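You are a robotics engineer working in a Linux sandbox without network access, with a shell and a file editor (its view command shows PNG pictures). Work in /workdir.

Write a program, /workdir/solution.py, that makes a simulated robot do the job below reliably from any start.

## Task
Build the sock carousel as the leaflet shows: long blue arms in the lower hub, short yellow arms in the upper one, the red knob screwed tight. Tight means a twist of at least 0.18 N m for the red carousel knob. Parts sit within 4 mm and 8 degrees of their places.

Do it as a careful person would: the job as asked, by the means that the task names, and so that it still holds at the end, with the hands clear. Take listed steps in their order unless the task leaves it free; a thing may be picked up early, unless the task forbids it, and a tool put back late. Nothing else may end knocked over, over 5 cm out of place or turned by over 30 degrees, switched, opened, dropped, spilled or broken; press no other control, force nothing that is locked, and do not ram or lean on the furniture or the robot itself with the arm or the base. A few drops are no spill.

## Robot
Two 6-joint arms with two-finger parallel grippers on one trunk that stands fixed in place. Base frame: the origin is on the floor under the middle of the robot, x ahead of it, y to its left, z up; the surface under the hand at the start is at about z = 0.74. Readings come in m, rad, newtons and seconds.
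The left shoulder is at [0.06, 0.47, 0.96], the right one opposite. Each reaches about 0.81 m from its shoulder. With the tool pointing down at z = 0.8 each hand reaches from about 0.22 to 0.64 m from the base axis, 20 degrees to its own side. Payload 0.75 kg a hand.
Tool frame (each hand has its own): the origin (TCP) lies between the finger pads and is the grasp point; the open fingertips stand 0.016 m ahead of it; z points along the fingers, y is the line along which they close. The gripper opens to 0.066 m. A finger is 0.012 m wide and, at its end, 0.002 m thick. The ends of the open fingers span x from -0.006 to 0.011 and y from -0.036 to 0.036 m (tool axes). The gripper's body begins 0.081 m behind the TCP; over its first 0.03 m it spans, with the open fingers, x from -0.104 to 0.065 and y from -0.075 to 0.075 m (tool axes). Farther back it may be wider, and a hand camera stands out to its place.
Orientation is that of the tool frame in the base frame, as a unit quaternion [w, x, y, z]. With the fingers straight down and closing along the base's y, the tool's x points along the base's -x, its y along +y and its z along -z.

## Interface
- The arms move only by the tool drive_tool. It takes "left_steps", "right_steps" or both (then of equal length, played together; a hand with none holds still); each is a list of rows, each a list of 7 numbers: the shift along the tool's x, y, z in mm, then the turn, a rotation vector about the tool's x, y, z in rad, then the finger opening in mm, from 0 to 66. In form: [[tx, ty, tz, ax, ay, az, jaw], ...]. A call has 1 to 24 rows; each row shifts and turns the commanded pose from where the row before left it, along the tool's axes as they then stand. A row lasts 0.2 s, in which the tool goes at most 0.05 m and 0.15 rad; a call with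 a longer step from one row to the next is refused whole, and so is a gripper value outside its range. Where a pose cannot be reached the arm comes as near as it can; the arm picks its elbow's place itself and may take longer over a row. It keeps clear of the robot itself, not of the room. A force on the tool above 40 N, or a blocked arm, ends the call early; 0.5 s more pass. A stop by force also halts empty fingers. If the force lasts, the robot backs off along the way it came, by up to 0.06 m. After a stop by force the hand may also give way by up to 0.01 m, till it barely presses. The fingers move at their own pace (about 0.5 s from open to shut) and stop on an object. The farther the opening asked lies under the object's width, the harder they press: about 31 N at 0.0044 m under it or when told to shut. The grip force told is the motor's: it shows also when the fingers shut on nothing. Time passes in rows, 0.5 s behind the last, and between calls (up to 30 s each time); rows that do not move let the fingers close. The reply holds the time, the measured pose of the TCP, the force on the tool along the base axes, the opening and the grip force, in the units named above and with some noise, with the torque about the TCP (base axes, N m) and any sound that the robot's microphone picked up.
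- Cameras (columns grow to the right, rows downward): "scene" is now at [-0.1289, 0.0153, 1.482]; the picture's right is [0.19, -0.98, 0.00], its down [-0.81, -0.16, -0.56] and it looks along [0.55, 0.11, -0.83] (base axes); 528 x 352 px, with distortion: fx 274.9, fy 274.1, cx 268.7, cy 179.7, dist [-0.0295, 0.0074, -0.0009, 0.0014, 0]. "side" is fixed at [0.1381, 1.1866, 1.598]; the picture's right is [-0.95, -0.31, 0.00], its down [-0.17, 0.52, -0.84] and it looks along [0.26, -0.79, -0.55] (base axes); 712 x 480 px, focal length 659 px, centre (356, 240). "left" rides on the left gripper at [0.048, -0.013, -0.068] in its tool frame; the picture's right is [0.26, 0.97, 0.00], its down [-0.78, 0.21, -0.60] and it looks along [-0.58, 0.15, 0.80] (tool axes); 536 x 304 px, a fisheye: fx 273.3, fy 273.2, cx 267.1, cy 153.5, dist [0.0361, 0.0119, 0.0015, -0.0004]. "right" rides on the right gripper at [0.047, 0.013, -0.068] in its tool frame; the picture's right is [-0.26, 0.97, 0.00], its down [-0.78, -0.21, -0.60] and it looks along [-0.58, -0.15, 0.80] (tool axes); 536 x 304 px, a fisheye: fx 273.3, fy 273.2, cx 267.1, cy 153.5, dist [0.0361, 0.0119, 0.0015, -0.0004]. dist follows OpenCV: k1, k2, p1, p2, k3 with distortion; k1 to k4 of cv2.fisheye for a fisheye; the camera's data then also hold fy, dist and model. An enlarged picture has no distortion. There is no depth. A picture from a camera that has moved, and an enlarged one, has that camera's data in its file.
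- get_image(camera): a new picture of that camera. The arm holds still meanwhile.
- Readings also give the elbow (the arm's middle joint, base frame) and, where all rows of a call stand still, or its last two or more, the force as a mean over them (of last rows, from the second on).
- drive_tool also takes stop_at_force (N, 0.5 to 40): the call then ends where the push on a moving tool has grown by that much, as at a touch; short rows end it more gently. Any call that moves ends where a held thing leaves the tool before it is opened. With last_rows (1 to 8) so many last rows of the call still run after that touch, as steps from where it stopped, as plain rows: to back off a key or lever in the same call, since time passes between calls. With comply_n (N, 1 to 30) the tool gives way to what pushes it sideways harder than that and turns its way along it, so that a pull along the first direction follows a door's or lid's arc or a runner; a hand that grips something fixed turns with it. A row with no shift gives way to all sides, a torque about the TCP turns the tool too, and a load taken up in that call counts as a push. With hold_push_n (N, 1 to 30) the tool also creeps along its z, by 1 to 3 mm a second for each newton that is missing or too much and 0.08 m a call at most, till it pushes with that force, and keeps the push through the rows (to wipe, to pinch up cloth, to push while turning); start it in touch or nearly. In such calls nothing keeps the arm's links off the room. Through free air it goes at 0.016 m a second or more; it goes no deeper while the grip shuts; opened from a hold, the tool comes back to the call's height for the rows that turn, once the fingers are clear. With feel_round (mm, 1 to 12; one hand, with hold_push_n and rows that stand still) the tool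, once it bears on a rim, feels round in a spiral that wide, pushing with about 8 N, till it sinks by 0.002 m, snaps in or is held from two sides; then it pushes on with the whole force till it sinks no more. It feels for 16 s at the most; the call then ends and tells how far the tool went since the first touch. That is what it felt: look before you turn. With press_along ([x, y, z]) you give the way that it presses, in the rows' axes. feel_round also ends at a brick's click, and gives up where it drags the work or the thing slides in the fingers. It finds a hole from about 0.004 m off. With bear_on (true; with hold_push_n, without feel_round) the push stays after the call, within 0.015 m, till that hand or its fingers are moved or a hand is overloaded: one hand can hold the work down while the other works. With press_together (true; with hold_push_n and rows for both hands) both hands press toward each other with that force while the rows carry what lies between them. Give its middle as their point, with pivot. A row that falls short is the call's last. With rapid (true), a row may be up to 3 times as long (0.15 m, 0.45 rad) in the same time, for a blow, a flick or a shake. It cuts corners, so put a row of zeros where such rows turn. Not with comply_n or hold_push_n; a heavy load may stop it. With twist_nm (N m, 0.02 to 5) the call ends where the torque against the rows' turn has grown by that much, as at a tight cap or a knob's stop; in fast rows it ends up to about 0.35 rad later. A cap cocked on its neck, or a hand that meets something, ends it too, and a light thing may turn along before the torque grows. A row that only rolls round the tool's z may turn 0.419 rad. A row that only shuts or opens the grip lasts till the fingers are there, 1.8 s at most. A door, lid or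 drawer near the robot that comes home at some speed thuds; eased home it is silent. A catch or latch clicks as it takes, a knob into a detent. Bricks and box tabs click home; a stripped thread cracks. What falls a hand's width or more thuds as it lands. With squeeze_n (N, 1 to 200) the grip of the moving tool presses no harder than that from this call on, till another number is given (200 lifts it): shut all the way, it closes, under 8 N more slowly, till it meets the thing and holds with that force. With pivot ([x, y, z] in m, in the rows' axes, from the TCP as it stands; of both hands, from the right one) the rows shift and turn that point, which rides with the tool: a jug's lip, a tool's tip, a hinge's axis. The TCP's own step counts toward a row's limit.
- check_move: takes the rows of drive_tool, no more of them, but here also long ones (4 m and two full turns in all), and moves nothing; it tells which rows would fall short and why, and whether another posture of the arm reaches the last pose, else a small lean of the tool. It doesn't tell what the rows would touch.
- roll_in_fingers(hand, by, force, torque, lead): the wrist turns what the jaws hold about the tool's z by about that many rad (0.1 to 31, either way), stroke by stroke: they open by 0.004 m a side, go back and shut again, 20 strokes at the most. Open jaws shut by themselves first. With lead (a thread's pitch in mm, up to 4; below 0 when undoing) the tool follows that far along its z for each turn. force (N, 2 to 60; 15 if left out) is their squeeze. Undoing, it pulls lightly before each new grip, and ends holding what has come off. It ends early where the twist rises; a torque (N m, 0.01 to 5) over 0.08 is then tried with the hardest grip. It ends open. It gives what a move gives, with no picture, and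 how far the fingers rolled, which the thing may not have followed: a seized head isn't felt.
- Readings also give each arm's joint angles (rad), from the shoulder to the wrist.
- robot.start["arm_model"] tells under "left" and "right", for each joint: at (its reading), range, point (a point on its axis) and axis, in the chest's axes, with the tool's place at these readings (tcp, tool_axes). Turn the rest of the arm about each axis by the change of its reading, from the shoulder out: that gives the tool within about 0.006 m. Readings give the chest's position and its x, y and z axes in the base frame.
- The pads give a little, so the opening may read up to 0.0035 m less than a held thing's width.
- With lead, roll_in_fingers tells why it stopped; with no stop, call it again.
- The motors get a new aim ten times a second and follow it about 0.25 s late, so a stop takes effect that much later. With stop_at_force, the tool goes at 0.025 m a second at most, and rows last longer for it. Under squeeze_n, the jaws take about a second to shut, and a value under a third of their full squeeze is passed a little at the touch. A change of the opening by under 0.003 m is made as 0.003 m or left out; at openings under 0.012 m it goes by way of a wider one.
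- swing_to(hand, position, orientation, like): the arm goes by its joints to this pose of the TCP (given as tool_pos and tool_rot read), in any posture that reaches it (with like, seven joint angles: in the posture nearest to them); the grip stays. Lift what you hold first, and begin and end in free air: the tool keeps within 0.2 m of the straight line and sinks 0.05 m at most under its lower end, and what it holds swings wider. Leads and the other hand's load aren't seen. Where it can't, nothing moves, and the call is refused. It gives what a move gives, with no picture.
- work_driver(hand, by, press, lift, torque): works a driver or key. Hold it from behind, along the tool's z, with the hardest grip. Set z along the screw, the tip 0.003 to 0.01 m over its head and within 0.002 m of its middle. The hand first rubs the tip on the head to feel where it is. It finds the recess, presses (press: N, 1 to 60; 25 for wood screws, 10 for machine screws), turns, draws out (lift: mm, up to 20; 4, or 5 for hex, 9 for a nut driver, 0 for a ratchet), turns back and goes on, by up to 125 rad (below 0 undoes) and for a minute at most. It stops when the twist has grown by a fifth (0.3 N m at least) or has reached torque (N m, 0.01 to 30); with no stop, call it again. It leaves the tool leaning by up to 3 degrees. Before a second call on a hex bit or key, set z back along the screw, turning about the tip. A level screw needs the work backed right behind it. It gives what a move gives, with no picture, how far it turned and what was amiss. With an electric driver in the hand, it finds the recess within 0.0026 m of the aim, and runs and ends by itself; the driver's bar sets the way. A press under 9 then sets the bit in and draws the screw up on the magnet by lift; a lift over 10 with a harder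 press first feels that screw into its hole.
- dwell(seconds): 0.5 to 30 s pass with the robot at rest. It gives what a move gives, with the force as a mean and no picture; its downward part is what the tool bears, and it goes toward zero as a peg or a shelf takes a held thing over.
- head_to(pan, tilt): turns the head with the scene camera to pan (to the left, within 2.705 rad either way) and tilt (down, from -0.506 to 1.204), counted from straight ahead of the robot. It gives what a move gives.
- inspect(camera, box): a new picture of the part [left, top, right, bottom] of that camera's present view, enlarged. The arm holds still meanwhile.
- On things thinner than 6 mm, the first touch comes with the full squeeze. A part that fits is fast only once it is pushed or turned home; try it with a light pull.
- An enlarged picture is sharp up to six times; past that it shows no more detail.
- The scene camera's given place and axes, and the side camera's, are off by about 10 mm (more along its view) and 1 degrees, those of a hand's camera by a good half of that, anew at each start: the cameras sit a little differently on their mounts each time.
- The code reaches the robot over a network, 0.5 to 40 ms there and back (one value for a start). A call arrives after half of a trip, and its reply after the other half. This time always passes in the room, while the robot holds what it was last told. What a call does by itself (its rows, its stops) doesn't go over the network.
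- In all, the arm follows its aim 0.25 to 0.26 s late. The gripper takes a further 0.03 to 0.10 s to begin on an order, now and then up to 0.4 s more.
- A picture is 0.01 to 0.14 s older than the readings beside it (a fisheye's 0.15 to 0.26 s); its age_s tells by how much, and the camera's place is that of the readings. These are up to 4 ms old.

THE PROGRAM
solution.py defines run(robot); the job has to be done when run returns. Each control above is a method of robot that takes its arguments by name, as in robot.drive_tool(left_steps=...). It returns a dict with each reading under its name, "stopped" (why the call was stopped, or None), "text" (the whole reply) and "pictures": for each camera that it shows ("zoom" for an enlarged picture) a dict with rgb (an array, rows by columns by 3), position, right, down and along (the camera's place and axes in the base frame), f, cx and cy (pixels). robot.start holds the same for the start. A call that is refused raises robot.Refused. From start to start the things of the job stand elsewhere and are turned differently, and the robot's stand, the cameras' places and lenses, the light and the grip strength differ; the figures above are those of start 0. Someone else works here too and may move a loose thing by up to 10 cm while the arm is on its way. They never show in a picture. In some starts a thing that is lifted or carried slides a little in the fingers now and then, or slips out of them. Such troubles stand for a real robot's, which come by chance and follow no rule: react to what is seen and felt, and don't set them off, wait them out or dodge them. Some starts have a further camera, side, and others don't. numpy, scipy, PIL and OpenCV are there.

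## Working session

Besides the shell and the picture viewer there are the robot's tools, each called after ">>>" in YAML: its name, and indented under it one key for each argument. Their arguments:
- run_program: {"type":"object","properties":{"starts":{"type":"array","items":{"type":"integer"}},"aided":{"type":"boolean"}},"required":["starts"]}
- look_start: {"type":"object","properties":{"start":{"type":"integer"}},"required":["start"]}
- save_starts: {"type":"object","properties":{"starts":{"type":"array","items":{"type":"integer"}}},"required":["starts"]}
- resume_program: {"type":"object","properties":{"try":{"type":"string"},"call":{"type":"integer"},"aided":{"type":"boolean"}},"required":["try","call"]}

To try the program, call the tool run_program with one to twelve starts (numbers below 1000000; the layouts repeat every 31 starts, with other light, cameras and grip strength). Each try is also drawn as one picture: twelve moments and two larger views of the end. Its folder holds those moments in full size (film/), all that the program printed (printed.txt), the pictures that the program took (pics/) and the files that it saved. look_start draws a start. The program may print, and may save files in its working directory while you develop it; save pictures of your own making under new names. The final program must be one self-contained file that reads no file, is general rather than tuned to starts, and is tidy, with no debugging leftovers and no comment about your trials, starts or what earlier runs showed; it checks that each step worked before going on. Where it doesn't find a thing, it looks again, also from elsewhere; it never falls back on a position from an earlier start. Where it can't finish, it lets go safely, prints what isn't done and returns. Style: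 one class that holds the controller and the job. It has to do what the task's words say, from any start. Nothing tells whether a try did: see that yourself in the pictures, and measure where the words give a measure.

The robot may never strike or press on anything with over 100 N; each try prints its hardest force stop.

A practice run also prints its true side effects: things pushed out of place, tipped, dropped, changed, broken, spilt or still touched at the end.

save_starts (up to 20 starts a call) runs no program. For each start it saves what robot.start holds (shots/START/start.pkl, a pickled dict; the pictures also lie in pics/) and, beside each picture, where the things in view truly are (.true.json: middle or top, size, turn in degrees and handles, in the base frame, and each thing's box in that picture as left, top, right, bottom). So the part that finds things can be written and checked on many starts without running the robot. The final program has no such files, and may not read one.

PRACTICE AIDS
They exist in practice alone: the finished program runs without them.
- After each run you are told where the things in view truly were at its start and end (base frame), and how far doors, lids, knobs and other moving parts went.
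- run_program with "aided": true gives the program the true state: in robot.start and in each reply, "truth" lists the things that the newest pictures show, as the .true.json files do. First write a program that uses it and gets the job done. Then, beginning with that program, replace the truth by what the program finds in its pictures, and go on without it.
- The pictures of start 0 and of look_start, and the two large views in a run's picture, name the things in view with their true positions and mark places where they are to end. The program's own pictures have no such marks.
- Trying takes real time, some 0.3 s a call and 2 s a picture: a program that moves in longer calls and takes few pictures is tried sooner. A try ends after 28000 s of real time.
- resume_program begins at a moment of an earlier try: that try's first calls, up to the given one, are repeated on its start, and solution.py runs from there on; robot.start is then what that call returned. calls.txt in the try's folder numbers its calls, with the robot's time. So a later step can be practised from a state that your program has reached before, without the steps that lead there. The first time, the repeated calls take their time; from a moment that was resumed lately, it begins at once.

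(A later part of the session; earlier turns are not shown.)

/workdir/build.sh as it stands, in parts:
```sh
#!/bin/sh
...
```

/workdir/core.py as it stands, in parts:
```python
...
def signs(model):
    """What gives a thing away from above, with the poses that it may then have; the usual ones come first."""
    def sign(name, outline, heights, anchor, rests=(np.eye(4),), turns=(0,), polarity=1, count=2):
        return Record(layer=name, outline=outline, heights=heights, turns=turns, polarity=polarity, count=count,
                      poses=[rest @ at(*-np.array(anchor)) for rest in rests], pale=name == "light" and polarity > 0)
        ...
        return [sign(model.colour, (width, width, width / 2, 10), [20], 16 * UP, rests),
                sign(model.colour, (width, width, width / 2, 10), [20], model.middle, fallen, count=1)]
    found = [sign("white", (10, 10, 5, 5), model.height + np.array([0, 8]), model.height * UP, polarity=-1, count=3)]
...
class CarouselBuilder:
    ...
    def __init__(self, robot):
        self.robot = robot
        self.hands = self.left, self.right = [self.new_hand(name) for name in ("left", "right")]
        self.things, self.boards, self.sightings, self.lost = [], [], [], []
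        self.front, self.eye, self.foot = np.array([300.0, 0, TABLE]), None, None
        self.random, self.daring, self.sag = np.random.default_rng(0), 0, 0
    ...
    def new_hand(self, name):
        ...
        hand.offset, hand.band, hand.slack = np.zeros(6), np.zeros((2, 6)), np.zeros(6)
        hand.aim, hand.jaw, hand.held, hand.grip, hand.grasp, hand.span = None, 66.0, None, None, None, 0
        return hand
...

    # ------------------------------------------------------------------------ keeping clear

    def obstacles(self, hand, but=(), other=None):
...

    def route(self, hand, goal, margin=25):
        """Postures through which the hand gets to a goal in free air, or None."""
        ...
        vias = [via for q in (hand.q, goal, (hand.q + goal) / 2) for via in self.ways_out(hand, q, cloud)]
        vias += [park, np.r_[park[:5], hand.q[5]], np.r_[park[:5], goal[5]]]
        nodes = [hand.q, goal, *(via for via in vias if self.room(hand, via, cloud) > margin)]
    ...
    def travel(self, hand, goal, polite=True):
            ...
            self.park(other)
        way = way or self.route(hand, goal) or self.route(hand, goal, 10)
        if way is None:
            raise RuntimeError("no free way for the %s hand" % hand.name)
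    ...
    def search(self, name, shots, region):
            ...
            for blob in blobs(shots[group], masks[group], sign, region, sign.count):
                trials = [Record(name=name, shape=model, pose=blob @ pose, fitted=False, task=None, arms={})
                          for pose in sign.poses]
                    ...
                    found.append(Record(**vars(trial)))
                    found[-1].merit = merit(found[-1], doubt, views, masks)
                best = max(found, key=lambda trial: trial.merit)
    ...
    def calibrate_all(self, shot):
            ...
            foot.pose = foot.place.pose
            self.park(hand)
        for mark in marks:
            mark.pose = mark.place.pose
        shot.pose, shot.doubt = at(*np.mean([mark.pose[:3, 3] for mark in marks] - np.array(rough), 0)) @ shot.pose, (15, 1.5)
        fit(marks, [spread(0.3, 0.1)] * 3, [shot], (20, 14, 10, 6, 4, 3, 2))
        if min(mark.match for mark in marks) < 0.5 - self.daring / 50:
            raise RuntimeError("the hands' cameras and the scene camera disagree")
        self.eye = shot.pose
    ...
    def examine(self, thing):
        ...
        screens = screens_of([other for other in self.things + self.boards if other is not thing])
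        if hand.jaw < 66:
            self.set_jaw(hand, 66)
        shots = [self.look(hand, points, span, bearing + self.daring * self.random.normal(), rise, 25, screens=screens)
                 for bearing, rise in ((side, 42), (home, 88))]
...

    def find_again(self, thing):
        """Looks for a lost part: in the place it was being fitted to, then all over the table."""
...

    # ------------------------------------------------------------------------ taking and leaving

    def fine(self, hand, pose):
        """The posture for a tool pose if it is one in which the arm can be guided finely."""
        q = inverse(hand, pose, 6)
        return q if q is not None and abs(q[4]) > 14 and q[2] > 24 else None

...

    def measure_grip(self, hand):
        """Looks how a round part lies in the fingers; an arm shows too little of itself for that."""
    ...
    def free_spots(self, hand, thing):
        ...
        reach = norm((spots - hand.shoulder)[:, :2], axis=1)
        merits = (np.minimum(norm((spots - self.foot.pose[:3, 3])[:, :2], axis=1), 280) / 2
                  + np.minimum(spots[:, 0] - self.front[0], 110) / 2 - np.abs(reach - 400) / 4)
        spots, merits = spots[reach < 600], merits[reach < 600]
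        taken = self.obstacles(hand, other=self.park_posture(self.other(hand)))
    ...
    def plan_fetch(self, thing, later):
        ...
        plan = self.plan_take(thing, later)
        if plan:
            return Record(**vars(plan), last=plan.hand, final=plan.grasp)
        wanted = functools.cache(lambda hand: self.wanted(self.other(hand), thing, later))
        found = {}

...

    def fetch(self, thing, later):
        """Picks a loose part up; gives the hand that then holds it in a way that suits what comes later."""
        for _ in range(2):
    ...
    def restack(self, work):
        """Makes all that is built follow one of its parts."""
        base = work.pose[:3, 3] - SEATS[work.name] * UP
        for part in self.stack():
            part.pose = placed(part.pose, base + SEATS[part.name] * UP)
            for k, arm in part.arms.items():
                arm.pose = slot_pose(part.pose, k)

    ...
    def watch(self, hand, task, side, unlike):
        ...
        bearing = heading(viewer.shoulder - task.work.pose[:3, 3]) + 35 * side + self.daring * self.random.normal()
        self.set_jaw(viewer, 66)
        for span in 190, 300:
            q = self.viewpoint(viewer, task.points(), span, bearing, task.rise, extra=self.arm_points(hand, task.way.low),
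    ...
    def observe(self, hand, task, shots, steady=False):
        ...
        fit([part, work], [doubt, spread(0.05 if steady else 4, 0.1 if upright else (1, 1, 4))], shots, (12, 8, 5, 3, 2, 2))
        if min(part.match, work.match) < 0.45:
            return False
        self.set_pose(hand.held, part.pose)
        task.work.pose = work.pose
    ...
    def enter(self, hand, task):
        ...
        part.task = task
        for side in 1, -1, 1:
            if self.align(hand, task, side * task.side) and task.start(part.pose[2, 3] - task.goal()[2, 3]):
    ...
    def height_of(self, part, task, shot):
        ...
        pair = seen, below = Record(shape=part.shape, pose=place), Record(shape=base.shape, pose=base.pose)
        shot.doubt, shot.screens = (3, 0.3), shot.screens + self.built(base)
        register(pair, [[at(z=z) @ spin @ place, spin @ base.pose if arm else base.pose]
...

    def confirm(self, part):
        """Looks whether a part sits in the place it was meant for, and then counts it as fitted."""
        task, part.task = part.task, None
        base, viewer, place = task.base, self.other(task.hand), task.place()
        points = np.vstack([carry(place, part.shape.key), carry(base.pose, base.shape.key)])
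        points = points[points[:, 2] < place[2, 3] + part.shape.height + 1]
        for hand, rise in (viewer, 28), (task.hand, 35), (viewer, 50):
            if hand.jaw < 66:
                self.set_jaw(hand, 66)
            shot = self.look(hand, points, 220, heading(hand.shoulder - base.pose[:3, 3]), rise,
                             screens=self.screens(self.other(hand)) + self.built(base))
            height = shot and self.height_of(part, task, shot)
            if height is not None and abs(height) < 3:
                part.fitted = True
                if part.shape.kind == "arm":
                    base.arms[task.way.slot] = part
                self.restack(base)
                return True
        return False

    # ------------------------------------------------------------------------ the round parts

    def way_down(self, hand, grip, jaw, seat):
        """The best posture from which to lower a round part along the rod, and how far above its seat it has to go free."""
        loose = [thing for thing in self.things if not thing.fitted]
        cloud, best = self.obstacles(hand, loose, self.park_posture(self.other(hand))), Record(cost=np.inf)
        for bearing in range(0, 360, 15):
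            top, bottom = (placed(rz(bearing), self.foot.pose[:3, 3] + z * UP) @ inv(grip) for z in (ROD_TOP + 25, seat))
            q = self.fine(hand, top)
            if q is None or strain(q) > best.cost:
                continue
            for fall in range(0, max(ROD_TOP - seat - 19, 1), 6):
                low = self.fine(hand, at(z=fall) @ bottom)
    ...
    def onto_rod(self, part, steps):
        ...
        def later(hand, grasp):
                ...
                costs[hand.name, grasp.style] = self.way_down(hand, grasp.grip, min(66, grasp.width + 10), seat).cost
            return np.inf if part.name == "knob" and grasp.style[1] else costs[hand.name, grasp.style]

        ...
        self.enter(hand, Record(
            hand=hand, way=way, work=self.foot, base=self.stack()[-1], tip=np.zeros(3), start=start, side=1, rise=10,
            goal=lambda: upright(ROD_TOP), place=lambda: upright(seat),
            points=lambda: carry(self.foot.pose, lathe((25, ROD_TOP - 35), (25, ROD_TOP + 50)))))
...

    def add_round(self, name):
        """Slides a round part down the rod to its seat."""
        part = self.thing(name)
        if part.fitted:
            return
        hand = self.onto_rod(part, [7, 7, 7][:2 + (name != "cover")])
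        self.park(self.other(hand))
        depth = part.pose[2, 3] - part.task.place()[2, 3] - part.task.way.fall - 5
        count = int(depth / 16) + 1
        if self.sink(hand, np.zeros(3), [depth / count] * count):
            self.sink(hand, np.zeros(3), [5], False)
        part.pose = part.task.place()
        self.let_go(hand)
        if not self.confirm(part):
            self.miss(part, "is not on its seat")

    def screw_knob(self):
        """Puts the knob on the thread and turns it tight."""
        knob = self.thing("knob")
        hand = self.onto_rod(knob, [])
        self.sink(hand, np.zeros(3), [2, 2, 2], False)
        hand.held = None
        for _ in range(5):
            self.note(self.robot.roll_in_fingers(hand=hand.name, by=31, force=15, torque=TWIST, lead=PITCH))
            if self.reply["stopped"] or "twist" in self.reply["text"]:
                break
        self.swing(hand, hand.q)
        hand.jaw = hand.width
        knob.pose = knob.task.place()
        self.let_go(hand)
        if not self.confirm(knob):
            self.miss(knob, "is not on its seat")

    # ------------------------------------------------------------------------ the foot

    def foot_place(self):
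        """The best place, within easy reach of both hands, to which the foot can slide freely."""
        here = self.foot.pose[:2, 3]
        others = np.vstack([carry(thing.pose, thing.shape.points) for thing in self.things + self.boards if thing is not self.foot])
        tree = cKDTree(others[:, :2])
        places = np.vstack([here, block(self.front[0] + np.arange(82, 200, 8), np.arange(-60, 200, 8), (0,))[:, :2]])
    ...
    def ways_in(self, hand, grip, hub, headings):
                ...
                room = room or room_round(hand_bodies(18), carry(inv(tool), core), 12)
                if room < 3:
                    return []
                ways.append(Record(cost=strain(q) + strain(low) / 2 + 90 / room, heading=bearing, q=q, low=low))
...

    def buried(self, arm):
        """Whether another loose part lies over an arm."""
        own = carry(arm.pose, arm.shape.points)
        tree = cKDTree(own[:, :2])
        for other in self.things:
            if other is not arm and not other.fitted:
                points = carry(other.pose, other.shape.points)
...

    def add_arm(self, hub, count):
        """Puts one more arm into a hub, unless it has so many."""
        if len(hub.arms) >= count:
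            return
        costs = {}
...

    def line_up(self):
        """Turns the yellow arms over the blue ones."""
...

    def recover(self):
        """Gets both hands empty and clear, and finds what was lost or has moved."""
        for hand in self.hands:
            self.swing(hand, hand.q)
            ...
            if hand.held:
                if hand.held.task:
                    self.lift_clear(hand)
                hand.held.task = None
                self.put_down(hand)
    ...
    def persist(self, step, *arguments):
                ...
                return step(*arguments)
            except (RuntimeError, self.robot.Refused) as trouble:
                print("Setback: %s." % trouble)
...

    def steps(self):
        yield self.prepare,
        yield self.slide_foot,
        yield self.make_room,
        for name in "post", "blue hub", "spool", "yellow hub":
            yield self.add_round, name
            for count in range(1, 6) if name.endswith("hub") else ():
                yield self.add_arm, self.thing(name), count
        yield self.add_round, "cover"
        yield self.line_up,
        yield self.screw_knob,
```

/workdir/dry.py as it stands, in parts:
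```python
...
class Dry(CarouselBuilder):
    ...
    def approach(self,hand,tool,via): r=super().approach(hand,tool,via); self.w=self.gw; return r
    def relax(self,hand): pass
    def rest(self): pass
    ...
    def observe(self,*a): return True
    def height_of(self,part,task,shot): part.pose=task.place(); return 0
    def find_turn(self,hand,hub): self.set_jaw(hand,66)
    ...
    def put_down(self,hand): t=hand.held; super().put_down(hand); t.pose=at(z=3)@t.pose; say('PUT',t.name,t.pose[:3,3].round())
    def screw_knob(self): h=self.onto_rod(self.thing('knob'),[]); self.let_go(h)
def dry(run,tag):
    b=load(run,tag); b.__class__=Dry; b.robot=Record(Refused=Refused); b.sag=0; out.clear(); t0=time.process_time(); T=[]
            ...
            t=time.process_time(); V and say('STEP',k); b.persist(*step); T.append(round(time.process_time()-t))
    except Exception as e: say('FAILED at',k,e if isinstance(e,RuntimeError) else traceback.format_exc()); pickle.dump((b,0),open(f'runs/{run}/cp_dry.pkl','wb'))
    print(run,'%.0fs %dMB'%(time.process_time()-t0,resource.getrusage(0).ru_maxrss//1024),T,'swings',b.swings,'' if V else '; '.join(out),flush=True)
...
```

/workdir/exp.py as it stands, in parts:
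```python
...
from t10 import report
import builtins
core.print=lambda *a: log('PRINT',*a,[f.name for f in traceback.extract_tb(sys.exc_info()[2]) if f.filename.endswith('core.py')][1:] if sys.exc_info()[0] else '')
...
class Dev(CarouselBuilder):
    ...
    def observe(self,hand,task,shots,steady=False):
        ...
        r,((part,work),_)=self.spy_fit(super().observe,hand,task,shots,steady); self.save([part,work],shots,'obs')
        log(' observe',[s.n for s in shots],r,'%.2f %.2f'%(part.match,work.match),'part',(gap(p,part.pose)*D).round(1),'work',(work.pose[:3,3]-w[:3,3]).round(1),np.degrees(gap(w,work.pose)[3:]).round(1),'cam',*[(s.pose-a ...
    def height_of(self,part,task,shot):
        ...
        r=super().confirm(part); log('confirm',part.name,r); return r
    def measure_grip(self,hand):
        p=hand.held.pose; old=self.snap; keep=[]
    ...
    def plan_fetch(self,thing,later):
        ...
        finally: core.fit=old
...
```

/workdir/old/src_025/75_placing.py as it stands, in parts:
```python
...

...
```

```bash
cd /workdir; python3 - <<'E'
from ed import *
# searching: prefer the usual poses
sub("turns=(0,), polarity=1, count=2):\n        return Record(layer=name, outline=outline, heights=heights, turns=turns, polarity=polarity, count=count,",
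    "turns=(0,), polarity=1, count=2, trust=1.0):\n        return Record(layer=name, outline=outline, heights=heights, turns=turns, polarity=polarity, count=count, trust=trust,")
sub("model.middle, fallen, count=1)]","model.middle, fallen, count=1, trust=0.7)]")
sub("found[-1].merit = merit(found[-1], doubt, views, masks)","found[-1].merit = merit(found[-1], doubt, views, masks) * sign.trust")
sub("fitted=False, task=None, arms={})","fitted=False, task=None, arms={}, proud=0)")
sub("self.front, self.eye, self.foot = np.array([300.0, 0, TABLE]), None, None","self.front, self.eye, self.foot, self.site = np.array([300.0, 0, TABLE]), None, None, None")
sub('''            part.pose = placed(part.pose, base + SEATS[part.name] * UP)
            for k, arm in part.arms.items():
                arm.pose = slot_pose(part.pose, k)''','''            part.pose = placed(part.pose, base + (SEATS[part.name] + part.proud) * UP)
            for k, arm in part.arms.items():
                arm.pose = at(z=arm.proud) @ slot_pose(part.pose, k)''')
sub("base = work.pose[:3, 3] - SEATS[work.name] * UP","base = work.pose[:3, 3] - (SEATS[work.name] + work.proud) * UP")
sub('''        if min(part.match, work.match) < 0.45:
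            return False
''','''        if min(body.match for body in (part, work, *shots)) < 0.52 - self.daring / 100:
            return False
        if part.shape.kind == "arm" and not steady and tenon_shown(part, shots) < -0.5:
            return False
''')
sub("for side in 1, -1, 1:","for side in 1, -1.5, 0.6:")
cut("    def confirm(self, part):","    # ------------------------------------------------------------------------ the round parts",'''    def confirm(self, part):
        """Looks whether a part is in the place it was meant for, and how far it stands proud of it."""
        task = part.task
        base, viewer, place = task.base, self.other(task.hand), task.place()
        points = np.vstack([carry(place, part.shape.key), carry(base.pose, base.shape.key)])
        points = points[points[:, 2] < place[2, 3] + part.shape.height + 1]
        for hand, rise in (viewer, 28), (task.hand, 35), (viewer, 50):
            self.open(hand)
            shot = self.look(hand, points, 220, heading(hand.shoulder - base.pose[:3, 3]) + self.daring * self.random.normal(),
                             rise, 15, screens=self.screens(self.other(hand)) + self.built(base, part))
            height = shot and self.height_of(part, task, shot)
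            if height is not None and -4 < height < task.leeway:
                self.count_fitted(part, height if part.shape.kind in ("arm", "knob") else 0)
                return True
        return False

    def count_fitted(self, part, proud):
        part.fitted, part.proud = True, max(proud, 0)
        if part.shape.kind == "arm":
            part.task.base.arms[part.task.way.slot] = part
        self.restack(part.task.base)

    def leave_in_place(self, hand):
        """Lets go of a part that has been fitted, and looks whether it stays."""
        part = hand.held
        self.let_go(hand)
        if not self.confirm(part):
            self.miss(part, "is not in its place")

''')
sub("shot.doubt, shot.screens = (3, 0.3), shot.screens + self.built(base)","shot.doubt, shot.screens = (3, 0.3), shot.screens + self.built(base, part)")
sub('''        if hand.jaw < 66:
            self.set_jaw(hand, 66)
        shots = [self.look''','''        self.open(hand)
        shots = [self.look''')
sub("        self.set_jaw(viewer, 66)\n","        self.open(viewer)\n")
sub('''        self.set_jaw(hand, 66)
        arms, points''','''        self.open(hand)
        arms, points''')
sub('''    # ------------------------------------------------------------------------ keeping clear
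''','''    def open(self, hand):
        if min(hand.jaw, hand.width + 2) < 66:
            self.set_jaw(hand, 66)

    # ------------------------------------------------------------------------ keeping clear
''')
cut("    def find_again(self, thing):","\n    # ------------------------------------------------------------------------ taking" if 0 else None,'''    def found_on_table(self, thing):
        """Looks all over the table for a lost part."""
        for hand in self.hands:
            self.park(hand)
        for shots, region in self.views_of_table():
            found = self.search(thing.name, shots, region)
            if found.match > 0.5:
                thing.pose = found.pose
                self.things.append(thing)
                there = self.examine(thing)
                self.things.remove(thing)
                if there:
                    return True
        return False

    def find_again(self, thing):
        """Looks for a lost part in the place it was being fitted to, then all over the table, then there again."""
        if not (thing.task and self.confirm(thing)):
            if self.found_on_table(thing):
                thing.task = None
            elif not (thing.task and self.confirm(thing)):
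                raise RuntimeError("the %s is nowhere to be seen" % thing.name)
        self.lost.remove(thing)
        self.things.append(thing)
        if thing.fitted:
            self.restack(self.foot)
''')
sub('''            return np.inf if part.name == "knob" and grasp.style[1] else costs[hand.name, grasp.style]''','''            return costs[hand.name, grasp.style]''')
sub("start=start, side=1, rise=10,","start=start, side=1, rise=10,\n            leeway=13 if part.name == \"knob\" else 5,")
sub("range(0, max(ROD_TOP - seat - 19, 1), 6)","range(0, max(ROD_TOP - seat - 19, 1), 6)")
cut("    def add_round(self, name):",None,'''    def add_round(self, name):
        """Slides a round part down the rod to its seat."""
        part = self.thing(name)
        if part.fitted:
            return
        hand = self.onto_rod(part, [7, 7] if name == "cover" else [7, 7, 7])
        depth = part.pose[2, 3] - part.task.place()[2, 3] - part.task.way.fall - 5
        if depth > 30:
            self.park(self.other(hand))
        count = max(int(depth / 16), 0) + 1
        if self.sink(hand, np.zeros(3), [depth / count] * count):
            self.sink(hand, np.zeros(3), [5], False)
        self.leave_in_place(hand)

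    # ------------------------------------------------------------------------ the knob

    def set_knob(self):
        """Stands the knob on the thread."""
        knob = self.thing("knob")
        if not knob.fitted:
            hand = self.onto_rod(knob, [])
            self.sink(hand, np.zeros(3), [2, 2], False)
            self.relax(hand)
            self.leave_in_place(hand)

    def over_knob(self, knob):
        """Brings the nearer hand, open, round the knob from straight above."""
        hand = self.nearest_first(knob)[0]
        self.park(self.other(hand))
        self.open(hand)
        q = inverse(hand, at(*knob.pose[:3, 3] + KNOB_GRIP * UP) @ ry(180), 1)
        if q is None:
            raise RuntimeError("the knob is out of reach")
        q[5] = -STROKE / 2
        home = unit((hand.shoulder - knob.pose[:3, 3]) * (1, 1, 0))
        hand.exit = self.shifted(hand, q, [32 * UP + back * home for back in range(0, 61, 10)])[0]
        self.travel(hand, hand.exit)
        self.glance(hand, knob)
        self.glide(hand, placed(forward(hand, q), knob.pose[:3, 3] + KNOB_GRIP * UP))
        return hand

    def grip_knob(self, hand, knob, roll):
        """Shuts the hand on the knob, with the wrist rolled to an angle and its axis in the knob's."""
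        self.set_jaw(hand, 44)
        q = inverse(hand, placed(ry(180), hand.pose[:3, 3]), 0)
        self.swing(hand, np.r_[(hand.q if q is None else q)[:5], roll])
        self.refit(hand, knob, 0.5)
        for _ in range(3):
            if norm(self.creep(hand, np.zeros(3), knob.pose[:3, 3] + KNOB_GRIP * UP) * (1, 1, 0.4)) < 0.8:
                break
        self.set_jaw(hand, 0)
        if abs(hand.width - HOLDS["knob"][0]) > 4:
            raise RuntimeError("the knob was missed")

    def roll(self, hand, degrees, push, **stops):
        """Rolls the wrist while pushing down; True if the call was stopped."""
        count = int(abs(degrees) / 20) + 1
        rows = [[0, 0, 0, 0, 0, float(np.radians(degrees) / count), 0]] * count
        self.note(self.robot.drive_tool(**{hand.name + "_steps": rows}, hold_push_n=push, **stops))
        return bool(self.reply["stopped"])

    def leave_knob(self, hand, knob):
        """Takes the hand off the knob and looks whether the knob is down on the cover."""
        self.open(hand)
        self.swing(hand, hand.q)
        self.swing(hand, np.r_[hand.exit[:5], hand.q[5]])
        if not self.confirm(knob):
            knob.fitted = False
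            self.miss(knob, "is not on the rod")
        if knob.proud > 1.5:
            raise RuntimeError("the knob is not down on the cover")

    def run_knob_down(self):
        """Turns the knob till it resists; after a setback it first backs it off, in case it was cocked."""
        self.set_knob()
        knob = self.thing("knob")
        hand = self.over_knob(knob)
        if self.daring and knob.proud > 5:
            self.grip_knob(hand, knob, STROKE / 2)
            self.roll(hand, -STROKE, 3)
        for _ in range(10):
            self.grip_knob(hand, knob, -STROKE / 2)
            if self.roll(hand, STROKE, 4, twist_nm=TWIST / 2):
                break
            knob.pose = at(z=-PITCH * STROKE / 360) @ knob.pose
        self.leave_knob(hand, knob)

    def tighten_knob(self):
        """Turns the knob by small steps up to its twist, pushing so hard that the foot does not turn along."""
        knob = self.thing("knob")
        hand = self.over_knob(knob)
        for push in 16, 23, 30:
            self.grip_knob(hand, knob, -STROKE / 2)
            twists = [0, 0]
            while len(twists) < 22 and np.mean(twists[-2:]) < TWIST and not self.roll(hand, 4, push):
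                twists.append(abs(self.reply[hand.name + "_wrist_torque"][2]))
            if np.mean(twists[-2:]) >= TWIST:
                return self.leave_knob(hand, knob)
        raise RuntimeError("the knob does not get tight")

    # ------------------------------------------------------------------------ the foot

    def choose_site(self):
        """The best place to which the foot can slide: one hand has to reach its top from straight above."""
        here = self.foot.pose[:3, 3]
        sites = np.vstack([here, block(self.front[0] + np.arange(60, 200, 7), np.arange(-240, 241, 8), (here[2],))])
        ways = np.linspace(here, sites, 12)[..., :2]

        def room(*things):
            return cKDTree(np.vstack([carry(thing.pose, thing.shape.points)[:, :2] for thing in things])).query(ways)[0]

        near, far = np.sort([norm((sites - hand.shoulder)[:, :2], axis=1) for hand in self.hands], axis=0)
        boards, moved = room(*self.boards), norm(sites - here, axis=1)
        costs = (5 * np.maximum(near - 520, 0) + np.maximum(far - 600, 0) / 3 + moved / 20 + 15 * (moved > 0)
                 + 2 * np.maximum(self.front[0] + 80 - sites[:, 0], 0) + 1000 * (boards.min(0) < min(84, boards[0, 0] - 1)))
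        for part in self.loose(self.left) + self.loose(self.right):
            apart = room(part)
            costs += 8 * (apart.min(0) < 90) + 8 * (apart[-1] < 160)
        return sites[np.argmin(costs)]

    def off_way(self, points):
        """How far points lie to the side of the foot's way to its site."""
        way = np.linspace(self.foot.pose[:3, 3], self.site, 20)
        return cKDTree(way[:, :2]).query(points[:, :2])[0]

    def shaded(self, part):
        """Whether a part could not be taken once the arms hang round the rod."""
        apart = norm((carry(part.pose, part.shape.points) - self.site)[:, :2], axis=1).min()
        if not 160 < apart < 230:
            return apart < 230
        self.things.append(Record(name="canopy", shape=SHAPES["canopy"], pose=at(*self.site)))
        plan = self.plan_take(part)
        self.things.pop()
        return plan is None

    def make_room(self):
        """Moves the parts away that lie in the foot's way, or are needed late and would then be under the arms."""
        if self.site is None:
            self.site = self.choose_site()
        parts = sorted(self.loose(self.left) + self.loose(self.right), key=self.urgency)
        early = [next(part for part in parts if part.name == name) for name in ("post", "blue hub", "blue arm")]
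        for part in parts:
            if self.off_way(carry(part.pose, part.shape.points)).min() < 86 or part not in early and self.shaded(part):
                if self.plan_take(part):
                    self.examine_or_miss(part)
                    self.put_down(self.pick_up(part, self.plan_take(part)))

    def slide_foot(self):
        """Slides the foot to its site, by its rod."""
        foot = self.foot
        self.find_foot()
        shift = (self.site - foot.pose[:3, 3]) * (1, 1, 0)
        if norm(shift) < 9:
            return
        clouds = {hand: self.obstacles(hand, [foot], self.park_posture(self.other(hand))) for hand in self.hands}

        def later(hand, grasp):
            way = [self.fine(hand, at(*shift * share) @ foot.pose @ grasp.tool) for share in (1, 0.5)]
            if not 30 < grasp.style[1] < 85 or any(q is None or self.clearance(hand, q, clouds[hand], 30) < 8 for q in way):
                return np.inf
            return abs(way[0][3]) / 10 + abs(grasp.style[1] - 65) / 5 + grasp.middle[2] / 15

        plans = filter(None, (self.choose_grasp(hand, foot, later) for hand in self.hands))
        plan = min(plans, key=lambda plan: plan.cost, default=None)
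        if plan is None:
            raise RuntimeError("the foot cannot be taken")
        self.take(foot, plan, 20)
        hand = plan.hand
        goal = at(*shift) @ hand.pose
        self.glide(hand, at(z=4) @ goal, 6, False)
        self.shift(hand, (goal[:3, 3] - hand.pose[:3, 3]) * (1, 1, 0))
        self.relax(hand)
        foot.pose = at(*foot.pose[:2, 3], TABLE)
        self.let_go(hand, 20)
        self.park(hand)
        self.find_foot()
        if norm((self.site - foot.pose[:3, 3])[:2]) > 14 + self.daring:
            raise RuntimeError("the foot did not get to its site")

    def find_foot(self, least=0):
        """Looks with the scene camera whether the foot stands more than a least distance off its place."""
        foot = self.foot
        shot = self.overview(carry(foot.pose, foot.shape.key), 25)
        shot.screens = shot.screens + self.built(foot)
        seen = Record(shape=foot.shape, pose=at(*foot.pose[:2, 3], TABLE))
        if self.locate(seen, shot, 25, doubt=((8, 8, 1), 0.1)) < 0.45:
            loose = [thing for thing in self.things if not thing.fitted]
            known, self.things = self.things, loose
            seen = self.search("foot", [self.overview(TABLE_VIEW)], self.area(0))
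            self.things = known
        if seen.match > 0.4 and norm((seen.pose - foot.pose)[:3, 3]) > least:
            foot.pose = seen.pose
            self.restack(foot)
''')
sub("PITCH, TWIST, ATTEMPTS = 1.25, 0.28, 8","KNOB_GRIP, STROKE, PITCH, TWIST, ATTEMPTS = 27, 330, 1.25, 0.3, 8")
cut("    def measure_grip(self, hand):","    def relax(self",'''    def refit(self, hand, thing, tilt):
        """Measures a round part that is between the fingers, with the doubt about its tilt in degrees."""
        shot = self.snap(hand, carry(thing.pose, thing.shape.key))
        shot.doubt, seen = (0.05, 0.02), Record(shape=thing.shape, pose=thing.pose)
        fit([seen], [spread(2, tilt)], [shot], (24, 18, 12, 8, 5, 3, 2))
        if seen.match > 0.5:
            self.set_pose(thing, seen.pose)

    def measure_grip(self, hand):
        """Looks how a round part lies in the fingers; an arm shows too little of itself for that."""
        if hand.held.shape.kind != "arm":
            self.refit(hand, hand.held, 2)

''')
sub('''        merits = (np.minimum(norm((spots - self.foot.pose[:3, 3])[:, :2], axis=1), 280) / 2
                  + np.minimum(spots[:, 0] - self.front[0], 110) / 2 - np.abs(reach - 400) / 4)
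''','''        merits = np.minimum(self.off_way(spots), 280) + np.minimum(spots[:, 0] - self.front[0], 110) / 2 - np.abs(reach - 400) / 4
''')
cut("    def add_arm(self, hub, count):","    def line_up(self):",'''    def urgency(self, part):
        """Sorts loose parts: those on top of others and near the rod come first, then the upright ones."""
        apart = norm((carry(part.pose, part.shape.middle) - self.site)[:2])
        return (1000 * self.buried(part) - 300 * (apart < 220) + 100 * (part.pose[2, 2] < 0.7) + min(apart, 400)
                + 20 * self.daring * self.random.random())

    def add_arm(self, hub, count):
        """Puts one more arm into a hub, unless it has so many, and sees that all are down in their slots."""
        costs = {}

        def later(hand, grasp):
            key = hand.name, grasp.style, hub.pose.tobytes()
            if key not in costs:
                upright = abs(grasp.across[1]) > 0.9 and grasp.grip[2, 2] < 0
                costs[key] = self.way_in(hand, grasp.grip, hub, True).cost + 0.3 * grasp.middle[0] if upright else np.inf
            return costs[key]

        def turn_for(plan):
            for _ in range(3):
                turn = self.way_in(plan.last, plan.final.grip, hub, True).turn
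                if turn:
                    self.turn_hub(hub, turn)

        if len(hub.arms) < count:
            arms = [thing for thing in self.things if thing.name == hub.name.replace("hub", "arm") and not thing.fitted]
            arms.sort(key=self.urgency)
            self.insert(self.fetch(next(filter(self.plan_take, arms), arms[0]), later, turn_for), hub)
        for arm in hub.arms.values():
            for _ in range(2):
                if arm.proud > 2.6:
                    self.press_home(arm)
            if arm.proud > 3.5 + self.daring / 5:
                raise RuntimeError("a %s does not go down" % arm.name)

    def insert(self, hand, hub):
        """Puts the arm in a hand into a free slot."""
        arm = hand.held
        way = self.way_in(hand, hand.grip, hub, False)
        for _ in range(2):
            if way.cost == np.inf:
                self.turn_hub(hub, self.way_in(hand, hand.grip, hub, True).turn or 36)
                way = self.way_in(hand, hand.grip, hub, False)
        if way.cost == np.inf:
            raise RuntimeError("no free slot is within reach")

        def start(above):
            self.sink(hand, task.tip, [above + 2, 4], False, carry(task.goal(), task.tip))
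            depth = self.depth(hand, task)
            for enough in TENON - 2, 12:
                if 3 < depth < enough:
                    count = int((TENON + 2 - depth) / 5) + 1
                    self.sink(hand, task.tip, [(TENON + 2 - depth) / count] * count, enough < 15)
                    depth = self.depth(hand, task)
            return depth > 10

        home = heading(self.other(hand).shoulder - hub.pose[:3, 3])
        task = Record(
            hand=hand, way=way, work=hub, base=hub, tip=-TENON * UP, start=start, rise=25, leeway=14,
            side=np.sign(wrap(way.heading - home, 180)) or 1,
            goal=lambda: slot_pose(hub.pose, way.slot) @ at(0.6, 0, TENON), place=lambda: slot_pose(hub.pose, way.slot),
            points=lambda: np.vstack([carry(hub.pose, hub.shape.key[::4]),
                                      carry(arm.pose, np.vstack([block((-6, 6), (-4, 4), (-20, -10, 10)), (70, 0, 5)]))]))
        self.enter(hand, task)
        self.relax(hand)
        self.leave_in_place(hand)

    def press_home(self, arm):
        """Presses an arm that stands proud into its slot, with the shut fingers' lowest edge over its tenon."""
        spot, options = carry(arm.pose, (5, 0, 9.5)), []
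        for hand in self.hands:
            cloud = self.obstacles(hand, [arm], self.park_posture(self.other(hand)))
            for turn, lean, (roll, edge) in itertools.product(range(-75, 76, 25), (25, 40, 55), ((0, 9), (180, -4))):
                tool = at(*spot) @ rz(heading(-arm.pose[:3, 0]) + turn) @ ry(180 - lean) @ rz(roll) @ at(-edge, 0, -16)
                low, high = self.fine(hand, tool), self.fine(hand, at(z=30) @ tool)
                if low is not None and high is not None and all(self.clearance(hand, q, cloud, 0) > 2 for q in (low, high)):
                    cost = strain(low) + abs(turn) / 5 + lean / 4 + 15 * (hand is not arm.task.hand)
                    options.append((cost + self.daring * self.random.random(), hand, high, np.array([edge, 0, 16.0])))
        if not options:
            raise RuntimeError("the %s cannot be pressed" % arm.name)
        _, hand, high, tip = min(options, key=lambda option: option[0])
        self.set_jaw(hand, 0)
        self.travel(hand, high)
        for height in 12, 6, 3:
            self.creep(hand, tip, spot + height * UP)
        self.creep(hand, tip, spot - (arm.proud + 4) * UP, 2)
        self.glide(hand, forward(hand, high))
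        if not self.confirm(arm):
            arm.proud = 0

''')
sub('''    def fetch(self, thing, later):
        """Picks a loose part up; gives the hand that then holds it in a way that suits what comes later."""''','''    def fetch(self, thing, later, first=lambda plan: None):
        """Picks a loose part up, after what its plan needs first; gives the hand that then holds it as later suits."""''')
sub('''            if plan:
                self.pick_up(thing, plan)
''','''            if plan:
                first(plan)
                self.pick_up(thing, plan)
''')
sub('''        """Whether another loose part lies over an arm."""
        own = carry(arm.pose, arm.shape.points)''','''        """Whether another loose part lies over a part."""
        own = carry(part.pose, part.shape.points)''')
sub("def buried(self, arm):","def buried(self, part):")
sub("if other is not arm and not other.fitted:","if other is not part and not other.fitted:")
sub('''                if hand.held.task:
                    self.lift_clear(hand)
''','''                if hand.held.task:
                    self.lift_clear(hand)
''')
cut("    def steps(self):",None,'''    def steps(self):
        """The job's steps in the leaflet's order: what each is called, its method and its arguments."""
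        yield "finding the parts", self.prepare
        yield "making room", self.make_room
        yield "setting the foot", self.slide_foot
        for name in "post", "blue hub", "spool", "yellow hub":
            yield "the " + name, self.add_round, name
            for count in range(1, 6) if name.endswith("hub") else ():
                yield "arm %d of the %s" % (count, name), self.add_arm, name, count
        yield "the cover", self.add_round, "cover"
        yield "lining the arms up", self.line_up
        yield "screwing the knob on", self.run_knob_down
        yield "tightening the knob", self.tighten_knob

    def stand_clear(self):
        """Sets down what the hands hold, and takes them away."""
        for attempt in range(3):
            self.daring = 10 * attempt
            try:
                return self.empty_hands()
            except self.troubles as trouble:
                print("Setback: %s." % trouble)

    def build(self):
        steps = list(self.steps())
        try:
            while steps:
                self.persist(*steps[0][1:])
                steps.pop(0)
        except self.troubles:
            print("Not done: %s." % ", ".join(step[0] for step in steps))
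        self.stand_clear()


def run(robot):
    CarouselBuilder(robot).build()
''')
sub('''    def add_arm(self, hub, count):
        """Puts one more arm into a hub, unless it has so many, and sees that all are down in their slots."""
        costs = {}
''','''    def add_arm(self, name, count):
        """Puts one more arm into a hub, unless it has so many, and sees that all are down in their slots."""
        hub, costs = self.thing(name), {}
''')
sub('''    def recover(self):
        """Gets both hands empty and clear, and finds what was lost or has moved."""
''','''    def empty_hands(self):
        """Gets both hands empty, open and parked."""
        self.sag = 0
''')
sub('''            self.park(hand)
            self.set_jaw(hand, 66)
        if self.foot and''','''            self.park(hand)
            self.open(hand)

    def recover(self):
        """Tidies up after a setback, and finds what was lost or has moved."""
        self.empty_hands()
        if self.foot and''')
sub("except (RuntimeError, self.robot.Refused) as trouble:","except self.troubles as trouble:")
sub("        self.robot = robot\n","        self.robot, self.troubles = robot, (RuntimeError, robot.Refused)\n")
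sub("hand.aim, hand.jaw, hand.held, hand.grip, hand.grasp, hand.span = None, 66.0, None, None, None, 0","hand.aim = hand.held = hand.grip = hand.grasp = hand.exit = None\n        hand.jaw, hand.span = 66.0, 0")
E
./build.sh
python3 - <<'E'
import re
s=open('/workdir/exp.py').read()
s=s.replace("log('STEP',k,step[0].__name__,[a for a in step[1:] if not isinstance(a,Record)]); b.persist(*step)","log('STEP',k,step[0]); b.persist(*step[1:])")
s=s.replace("        log('DONE')\n","        if last==99: b.stand_clear()\n        log('DONE')\n")
i=s.index("    def measure_grip"); j=s.index("    def plan_fetch")
s=s[:i]+'''    def refit(self,hand,thing,tilt):
        p=thing.pose; old=self.snap; keep=[]
        def sn(*a,**k): keep.append(old(*a,**k)); return keep[-1]
        self.snap=sn
        try: super().refit(hand,thing,tilt)
        finally: del self.snap
        self.save([thing],keep,'grip'); log(' grip',keep[0].n,(gap(p,thing.pose)*D).round(1))
    def roll(self,hand,*a,**k):
        r=super().roll(hand,*a,**k); R=self.reply; n=hand.name; log(' roll',a,'q6 %.1f'%hand.q[5],hand.pose[:3,3].round(1),'F',R[n+'_contact_force'],'T',R[n+'_wrist_torque'],'w %.1f'%hand.width); return r
    def press_home(self,arm): p=arm.proud; super().press_home(arm); log('PRESS %.1f -> %.1f'%(p,arm.proud))
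    def put_down(self,hand): t=hand.held; super().put_down(hand); log('PUT',t.name,t.pose[:3,3].round(),'tilt %.0f'%angle(t.pose[:3,2],UP))
    def choose_site(self): s=super().choose_site(); log('site',self.foot.pose[:3,3].round(),s.round(),[int(norm((s-h.shoulder)[:2])) for h in self.hands]); return s
'''+s[j:]
s=s.replace("log(' observe',[s.n for s in shots],r,'%.2f %.2f'%(part.match,work.match),","log(' observe',[s.n for s in shots],r,'%.2f %.2f'%(part.match,work.match),np.array([s.match for s in shots]),")
i=s.index("    def checkpoint"); j=s.index("def start_no")
s=s[:i]+'''    def checkpoint(self,tag):
        r=self.robot; rep=self.reply; tr=self.troubles; tasks=[(t,t.task) for t in self.things+self.lost]; self.robot=self.reply=self.troubles=None
        for t,_ in tasks: t.task=None
        pickle.dump((self,Dev.n),open(f'cp_{tag}.pkl','wb')); self.robot=r; self.reply=rep; self.troubles=tr
        for t,k in tasks: t.task=k
        log('CHECKPOINT',tag,'call',r.n,'t',rep['time'],'real %.0f cpu %.0f mem %d'%(time.time()-r.t0,time.process_time(),resource.getrusage(0).ru_maxrss//1024))
'''+s[j:]
s=s.replace("import builtins","import builtins,resource").replace("b.robot=r; b.sag=0;","b.robot=r; b.troubles=(RuntimeError,r.Refused);")
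open('/workdir/exp.py','w').write(s)
s=open('/workdir/dry.py').read()
s=s.replace("b.persist(*step);","b.persist(*step[1:]);").replace("b.sag=0;","b.sag=0; b.troubles=(RuntimeError,); b.site=getattr(b,'site',None); [setattr(t,'proud',0) for t in b.things];")
i=s.index("    def screw_knob"); j=s.index("def dry(")
s=s[:i]+'''    def refit(self,*a): pass
    def grip_knob(self,h,*a): self.gw=self.w=28; sj=self.set_jaw; self.set_jaw=lambda h,o: (setattr(self,'w',28),sj(h,o)); super().grip_knob(h,*a); del self.set_jaw
    def roll(self,h,*a,**k): self.reply={h.name+'_wrist_torque':[0,0,1]}; return bool(k)
    def choose_site(self): s=super().choose_site(); say('site',self.foot.pose[:2,3].round(),s[:2].round(),'edge %.0f'%(s[0]-self.front[0]),[int(norm((s-h.shoulder)[:2])) for h in self.hands]); return s
    def checkpoint(self,f):
        for t in self.things: t.task=None
        pickle.dump((self,0),open(f,'wb'))
'''+s[j:]
s=s.replace("pickle.dump((b,0),open(f'runs/{run}/cp_dry.pkl','wb'))","b.checkpoint(f'runs/{run}/cp_dry.pkl')")
s=s.replace("def height_of(self,part,task,shot): part.pose=task.place(); return 0","def height_of(self,part,task,shot): part.pose=task.place(); return 5 if part.shape.kind=='arm' and not part.fitted and len(task.base.arms) in (1,4) else 0")
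open('/workdir/dry.py','w').write(s)
E
export OMP_NUM_THREADS=1 OPENBLAS_NUM_THREADS=1
(timeout 570 python3 dry.py 022_start{0,5,18,20,25} > v/d1.txt 2>&1 &  timeout 570 python3 dry.py 024_start{41,37,32,34,39,40} > v/d2.txt 2>&1; wait); cat v/d1.txt v/d2.txt | cut -c1-1300
```

```text
022_start0 122s 135MB [4, 6, 14, 11, 3, 2, 8, 4, 18, 4, 5, 9, 4, 3, 5, 12, 5, 0, 4, 0] swings 302 site [397.  44.] [387.  72.] edge 81 [515, 632]; PUT knob [456. 520. 740.]; PRINT Setback: no free way for the left hand. ['add_arm', 'insert', 'enter', 'travel']; PUT blue arm [427. 450. 771.]; HO yellow arm; awk yellow arm (38, 4.7, 15, 180) 20.0; turny66; turny144; turny72; HO yellow arm; turny-36
022_start5 121s 135MB [4, 4, 14, 11, 2, 6, 2, 6, 4, 3, 3, 2, 11, 10, 13, 13, 4, 0, 8, 1] swings 294 site [573.  80.] [435. 128.] edge 81 [507, 705]; turnb104; PUT yellow arm [ 423. -480.  763.]; turny-31; PUT yellow arm [ 423. -480.  763.]; turny-72; PUT yellow arm [ 423. -480.  763.]; turny-72; PUT yellow arm [ 423. -480.  763.]; turny-72; turny-36
022_start18 119s 135MB [4, 6, 4, 11, 7, 4, 3, 10, 5, 3, 3, 10, 11, 12, 3, 13, 3, 0, 5, 0] swings 286 site [570.  36.] [432. 104.] edge 74 [521, 683]; PUT knob [508. 420. 748.]; PUT yellow arm [ 427. -460.  763.]; PUT yellow arm [ 427. -460.  763.]; PUT yellow arm [ 427. -460.  763.]; turny-76; turny-92; PUT yellow arm [ 427. -460.  763.]; turny-52; turny25
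022_start20 131s 135MB [2, 4, 12, 11, 3, 7, 3, 15, 9, 3, 3, 4, 12, 11, 12, 12, 4, 0, 7, 0] swings 301 site [525.  50.] [429. 104.] edge 81 [519, 682]; HO blue arm; turnb-93; HO blue arm; PUT yellow arm [ 422. -521.  763.]; turny-66; PUT yellow arm [ 417. -500.  763.]; turny-52; PUT yellow arm [ 417. -500.  763.]; turny-72; PUT yellow arm [ 417. -500.  763.]; turny-72; turny-20
024_start41 134s 133MB [17, 8, 3, 3, 7, 10, 3, 8, 13, 4, 9, 5, 7, 4, 5, 14, 10, 0, 4, 0] swings 309 site [532. -48.] [ 431. -112.] edge 81 [690, 515]; PUT spool [ 460. -520.  740.]; PUT yellow arm [ 485. -579.  744.]; HO blue arm; HO blue arm; turnb-125; HO blue arm; HO blue arm; turny120; HO yellow arm; turny28
024_start37 147s 133MB [5, 6, 13, 11, 3, 8, 16, 3, 12, 3, 4, 10, 12, 12, 11, 11, 4, 0, 4, 0] swings 320 site [484.   0.] [425. 104.] edge 67 [516, 680]; PUT knob [468. 520. 740.]; turnb-108; HO blue arm; PUT yellow arm [ 504. -459.  763.]; PUT yellow arm [ 504. -459.  763.]; turny-51; PUT yellow arm [ 504. -459.  763.]; turny-72; PUT yellow arm [ 504. -459.  763.]; turny-72; HO yellow arm; turny36; PRINT Setback: the hub cannot be turned. ['add_arm', 'insert', 'turn_hub']; PUT yellow arm [447. 364. 771.]
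024_start32 135s 133MB [3, 6, 13, 13, 2, 3, 7, 2, 11, 2, 4, 10, 12, 12, 13, 12, 3, 0, 4, 0] swings 295 site [512.  85.] [439. 120.] edge 81 [515, 701]; PUT knob [468. 520. 740.]; turnb-75; HO blue arm; PUT yellow arm [ 432. -481.  763.]; PUT yellow arm [ 427. -460.  763.]; turny28; PUT yellow arm [ 427. -460.  763.]; turny72; HO yellow arm; HO yellow arm; turny20
024_start34 124s 133MB [5, 4, 11, 11, 3, 6, 9, 3, 5, 2, 3, 9, 10, 12, 5, 13, 4, 0, 9, 0] swings 288 site [528. 113.] [437. 128.] edge 81 [509, 706]; turnb161; HO yellow arm; PUT yellow arm [ 425. -480.  763.]; PUT yellow arm [ 425. -480.  763.]; turny46; turny92; HO yellow arm; turny-28
```

```bash
cd /workdir; cat > t22.py <<'E'
from dry import *
import dry as D_
class Stop(Exception): pass
old=Dry.travel
def travel(self,hand,goal,polite=True):
    try: old(self,hand,goal,polite)
    except RuntimeError:
        c=self.obstacles(hand); print('travel',hand.name,hand.q.round(),goal.round(),'room start %.1f goal %.1f'%(self.room(hand,hand.q,c),self.room(hand,goal,c)),hand.grasp.style[:4],[ (round(self.room(hand,v,c))) for v in self.ways_out(hand,hand.q,c)],[ (round(self.room(hand,v,c))) for v in self.ways_out(hand,goal,c)], hand.pose[:3,3].round(),forward(hand,goal)[:3,3].round()); raise Stop
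Dry.travel=travel
ot=Dry.turn_hub
def th(self,hub,turn):
    try: ot(self,hub,turn)
    except RuntimeError:
        h=[h for h in self.hands if h.held][0]; print('turn',turn,h.name,h.grasp.style[:4],h.pose[:3,3].round(),[heading(slot_pose(hub.pose,k)[:3,0]).round() for k in range(5) if k not in hub.arms],[(w.heading,round(w.cost)) for w in self.ways_in(h,h.grip,hub,range(-180,180,10))]); raise Stop
Dry.turn_hub=th
dry(sys.argv[1],'new')
E
export OMP_NUM_THREADS=1 OPENBLAS_NUM_THREADS=1
python3 t22.py 022_start0 | head -1 | cut -c1-600 & python3 t22.py 024_start37 | head -1| cut -c1-600; wait
```

```text
travel left [ 3. 65. 41. -7. 61. 36.] [-53.  58.  34.  -8.  75.  32.] room start 33.5 goal 8.2 (85, 4.7, -15, 0) [57, 45, 58, 60, 55] [26, -3, 28, 56] [674. 480. 820.] [398. -30. 920.]
turn 36 left (30, 4.7, -30, 0) [453. -39. 959.] [np.float64(-48.0)] []
```

```bash
cd /workdir; python3 - <<'E'
from ed import *
sub('''        """The posture for a tool pose if it is one in which the arm can be guided finely."""
        q = inverse(hand, pose, 6)
        return q if q is not None and abs(q[4]) > 14 and q[2] > 24 else None''','''        """The posture for a tool pose if the arm can be guided finely in it; an empty hand plans with a reserve."""
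        reserve = 0 if hand.held else 3
        q = inverse(hand, pose, 4 + reserve)
        return q if q is not None and abs(q[4]) > 12 + reserve and q[2] > 21 + 2 * reserve else None''')
sub("                if room < 3:\n","                if room < (1.5 if hand.held else 5):\n")
sub("def route(self, hand, goal, margin=25):","def route(self, hand, goal, margin=25, scatter=0):")
sub('''        vias += [park, np.r_''','''        vias += [via for q in (hand.q, goal) for via in self.shifted(hand, q, self.random.normal(15 * UP, 45, (scatter, 3)))]
        vias += [park, np.r_''')
sub("self.route(hand, goal, 10)\n","self.route(hand, goal, 10) or self.route(hand, goal, 10, 20)\n")
E
./build.sh; export OMP_NUM_THREADS=1 OPENBLAS_NUM_THREADS=1
(timeout 570 python3 dry.py 022_start0 > v/d1.txt 2>&1 &  timeout 570 python3 dry.py 024_start37 > v/d2.txt 2>&1; wait); cat v/d1.txt v/d2.txt | cut -c1-1300; ./stub.sh "go(robot)"; grep -n "THREADS\|setNumThreads" *.py src/*.py | head; free -m
```

```text
022_start0 147s 138MB [5, 7, 17, 14, 4, 3, 10, 4, 28, 4, 5, 10, 4, 4, 5, 13, 6, 0, 4, 0] swings 299 site [397.  44.] [387.  72.] edge 81 [515, 632]; PUT knob [456. 520. 740.]; PRINT Setback: no free way for the left hand. ['add_arm', 'insert', 'enter', 'travel']; PUT blue arm [427. 450. 771.]; HO yellow arm; awk yellow arm (38, 4.7, 15, 180) 20.0; turny66; turny144; turny72; HO yellow arm; turny-36
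024_start37 163s 142MB [6, 8, 16, 13, 4, 10, 17, 4, 13, 3, 4, 10, 12, 13, 12, 11, 4, 0, 4, 0] swings 321 site [484.   0.] [425. 104.] edge 67 [516, 680]; PUT knob [468. 520. 740.]; turnb-108; HO blue arm; PUT yellow arm [ 504. -459.  763.]; PUT yellow arm [ 504. -459.  763.]; turny-51; PUT yellow arm [ 504. -459.  763.]; turny-72; PUT yellow arm [ 504. -459.  763.]; turny-72; HO yellow arm; turny36; PRINT Setback: the hub cannot be turned. ['add_arm', 'insert', 'turn_hub']; PUT yellow arm [447. 364. 771.]
import sys; sys.path.insert(0,'/workdir')
from exp import *
def run(robot): go(robot)
               total        used        free      shared  buff/cache   available
Mem:            3984         381        3511          13         320        3603
Swap:              0           0           0
```

```bash
cd /workdir; cat > t22.py <<'E'
from dry import *
class Stop(Exception): pass
old=Dry.travel
def travel(self,hand,goal,polite=True):
    try: old(self,hand,goal,polite)
    except RuntimeError:
        c=self.obstacles(hand); print('travel',hand.name,hand.q.round(),goal.round(),'room start %.1f goal %.1f'%(self.room(hand,hand.q,c),self.room(hand,goal,c)),hand.grasp.style[:4])
        for v in self.ways_out(hand,goal,c): print('  via',v.round(),forward(hand,v)[:3,3].round(),[round(self.room(hand,goal+(v-goal)*s,c)) for s in np.linspace(0,1,8)],self.passable(hand,v,goal,c,10),self.passable(hand,hand.q,v,c,10))
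        raise Stop
Dry.travel=travel
ot=Dry.turn_hub
def th(self,hub,turn):
    try: ot(self,hub,turn)
    except RuntimeError:
        h=[h for h in self.hands if h.held][0]; print('turn',turn,h.name,h.grasp.style[:4],h.pose[:3,3].round(),gap(h.grip,h.grasp.grip).round(2))
        core_=np.vstack([carry(part.pose, part.shape.points) for part in self.stack()])
        for g in grasps('yellow arm'):
            if g.style==h.grasp.style and not g.cost:
                tool=slot_pose(hub.pose,0)@inv(g.grip); print('  ',g is h.grasp,room_round(hand_bodies(18), carry(inv(tool), core_), 12),[(w.heading,round(w.cost)) for w in self.ways_in(h,g.grip,hub,range(-180,180,10))])
        raise Stop
Dry.turn_hub=th
dry(sys.argv[1],'new')
E
export OMP_NUM_THREADS=1 OPENBLAS_NUM_THREADS=1
python3 t22.py 022_start0 | head -8 | cut -c1-300 & python3 t22.py 024_start37 | head -4| cut -c1-400; wait
```

```text
travel left [ 3. 65. 41. -7. 61. 36.] [-53.  58.  34.  -8.  75.  32.] room start 33.5 goal 8.2 (85, 4.7, -15, 0)
  via [-53.  34.  64.  -8.  70.  33.] [347.  45. 980.] [8, 0, -1, 4, 13, 20, 16, 26] False False
  via [-53.  54.  26.  -8.  87.  31.] [396. -12. 998.] [8, 6, 4, 2, -1, -3, -3, -3] False False
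  via [-58.  57.  34.  -7.  77.  27.] [363. -50. 935.] [8, 11, 13, 16, 18, 21, 25, 28] True False
  via [-58.  33.  62.  -7.  71.  28.] [313.  25. 995.] [8, 4, 6, 8, 21, 33, 45, 56] False False
022_start0 78s 140MB [5, 7, 17, 14, 4, 3, 10, 4] swings 111 site [397.  44.] [387.  72.] edge 81 [515, 632]; PUT knob [456. 520. 740.]; FAILED at 9 Traceback (most recent call last):
  File "/workdir/t22.py", line 5, in travel
    try: old(self,hand,goal,polite)
turn 36 left (30, 4.7, -30, 0) [453. -39. 959.] [ 0. -0.  0.  0. -0.  0.]
   False 5.518594359214603 [(-170, 58), (-160, 52), (-150, 45), (-140, 40), (-130, 35), (-120, 32), (-110, 29), (-100, 25), (-90, 22), (-80, 20), (-70, 19), (-60, 18), (-50, 16), (-40, 16), (-30, 18), (-20, 19), (-10, 20), (0, 22), (10, 25), (20, 29), (30, 32), (40, 35), (50, 40), (60, 45), (70, 52), (80, 58)]
   True -0.4814056407853968 []
024_start37 153s 136MB [6, 7, 15, 13, 3, 10, 18, 4, 14, 3, 4, 11, 13, 13, 13] swings 258 site [484.   0.] [425. 104.] edge 67 [516, 680]; PUT knob [468. 520. 740.]; turnb-108; HO blue arm; PUT yellow arm [ 504. -459.  763.]; PUT yellow arm [ 504. -459.  763.]; turny-51; PUT yellow arm [ 504. -459.  763.]; turny-72; PUT yellow arm [ 504. -459.  763.]; turny-72; HO yellow arm; turny36; FAILED at 16 
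```

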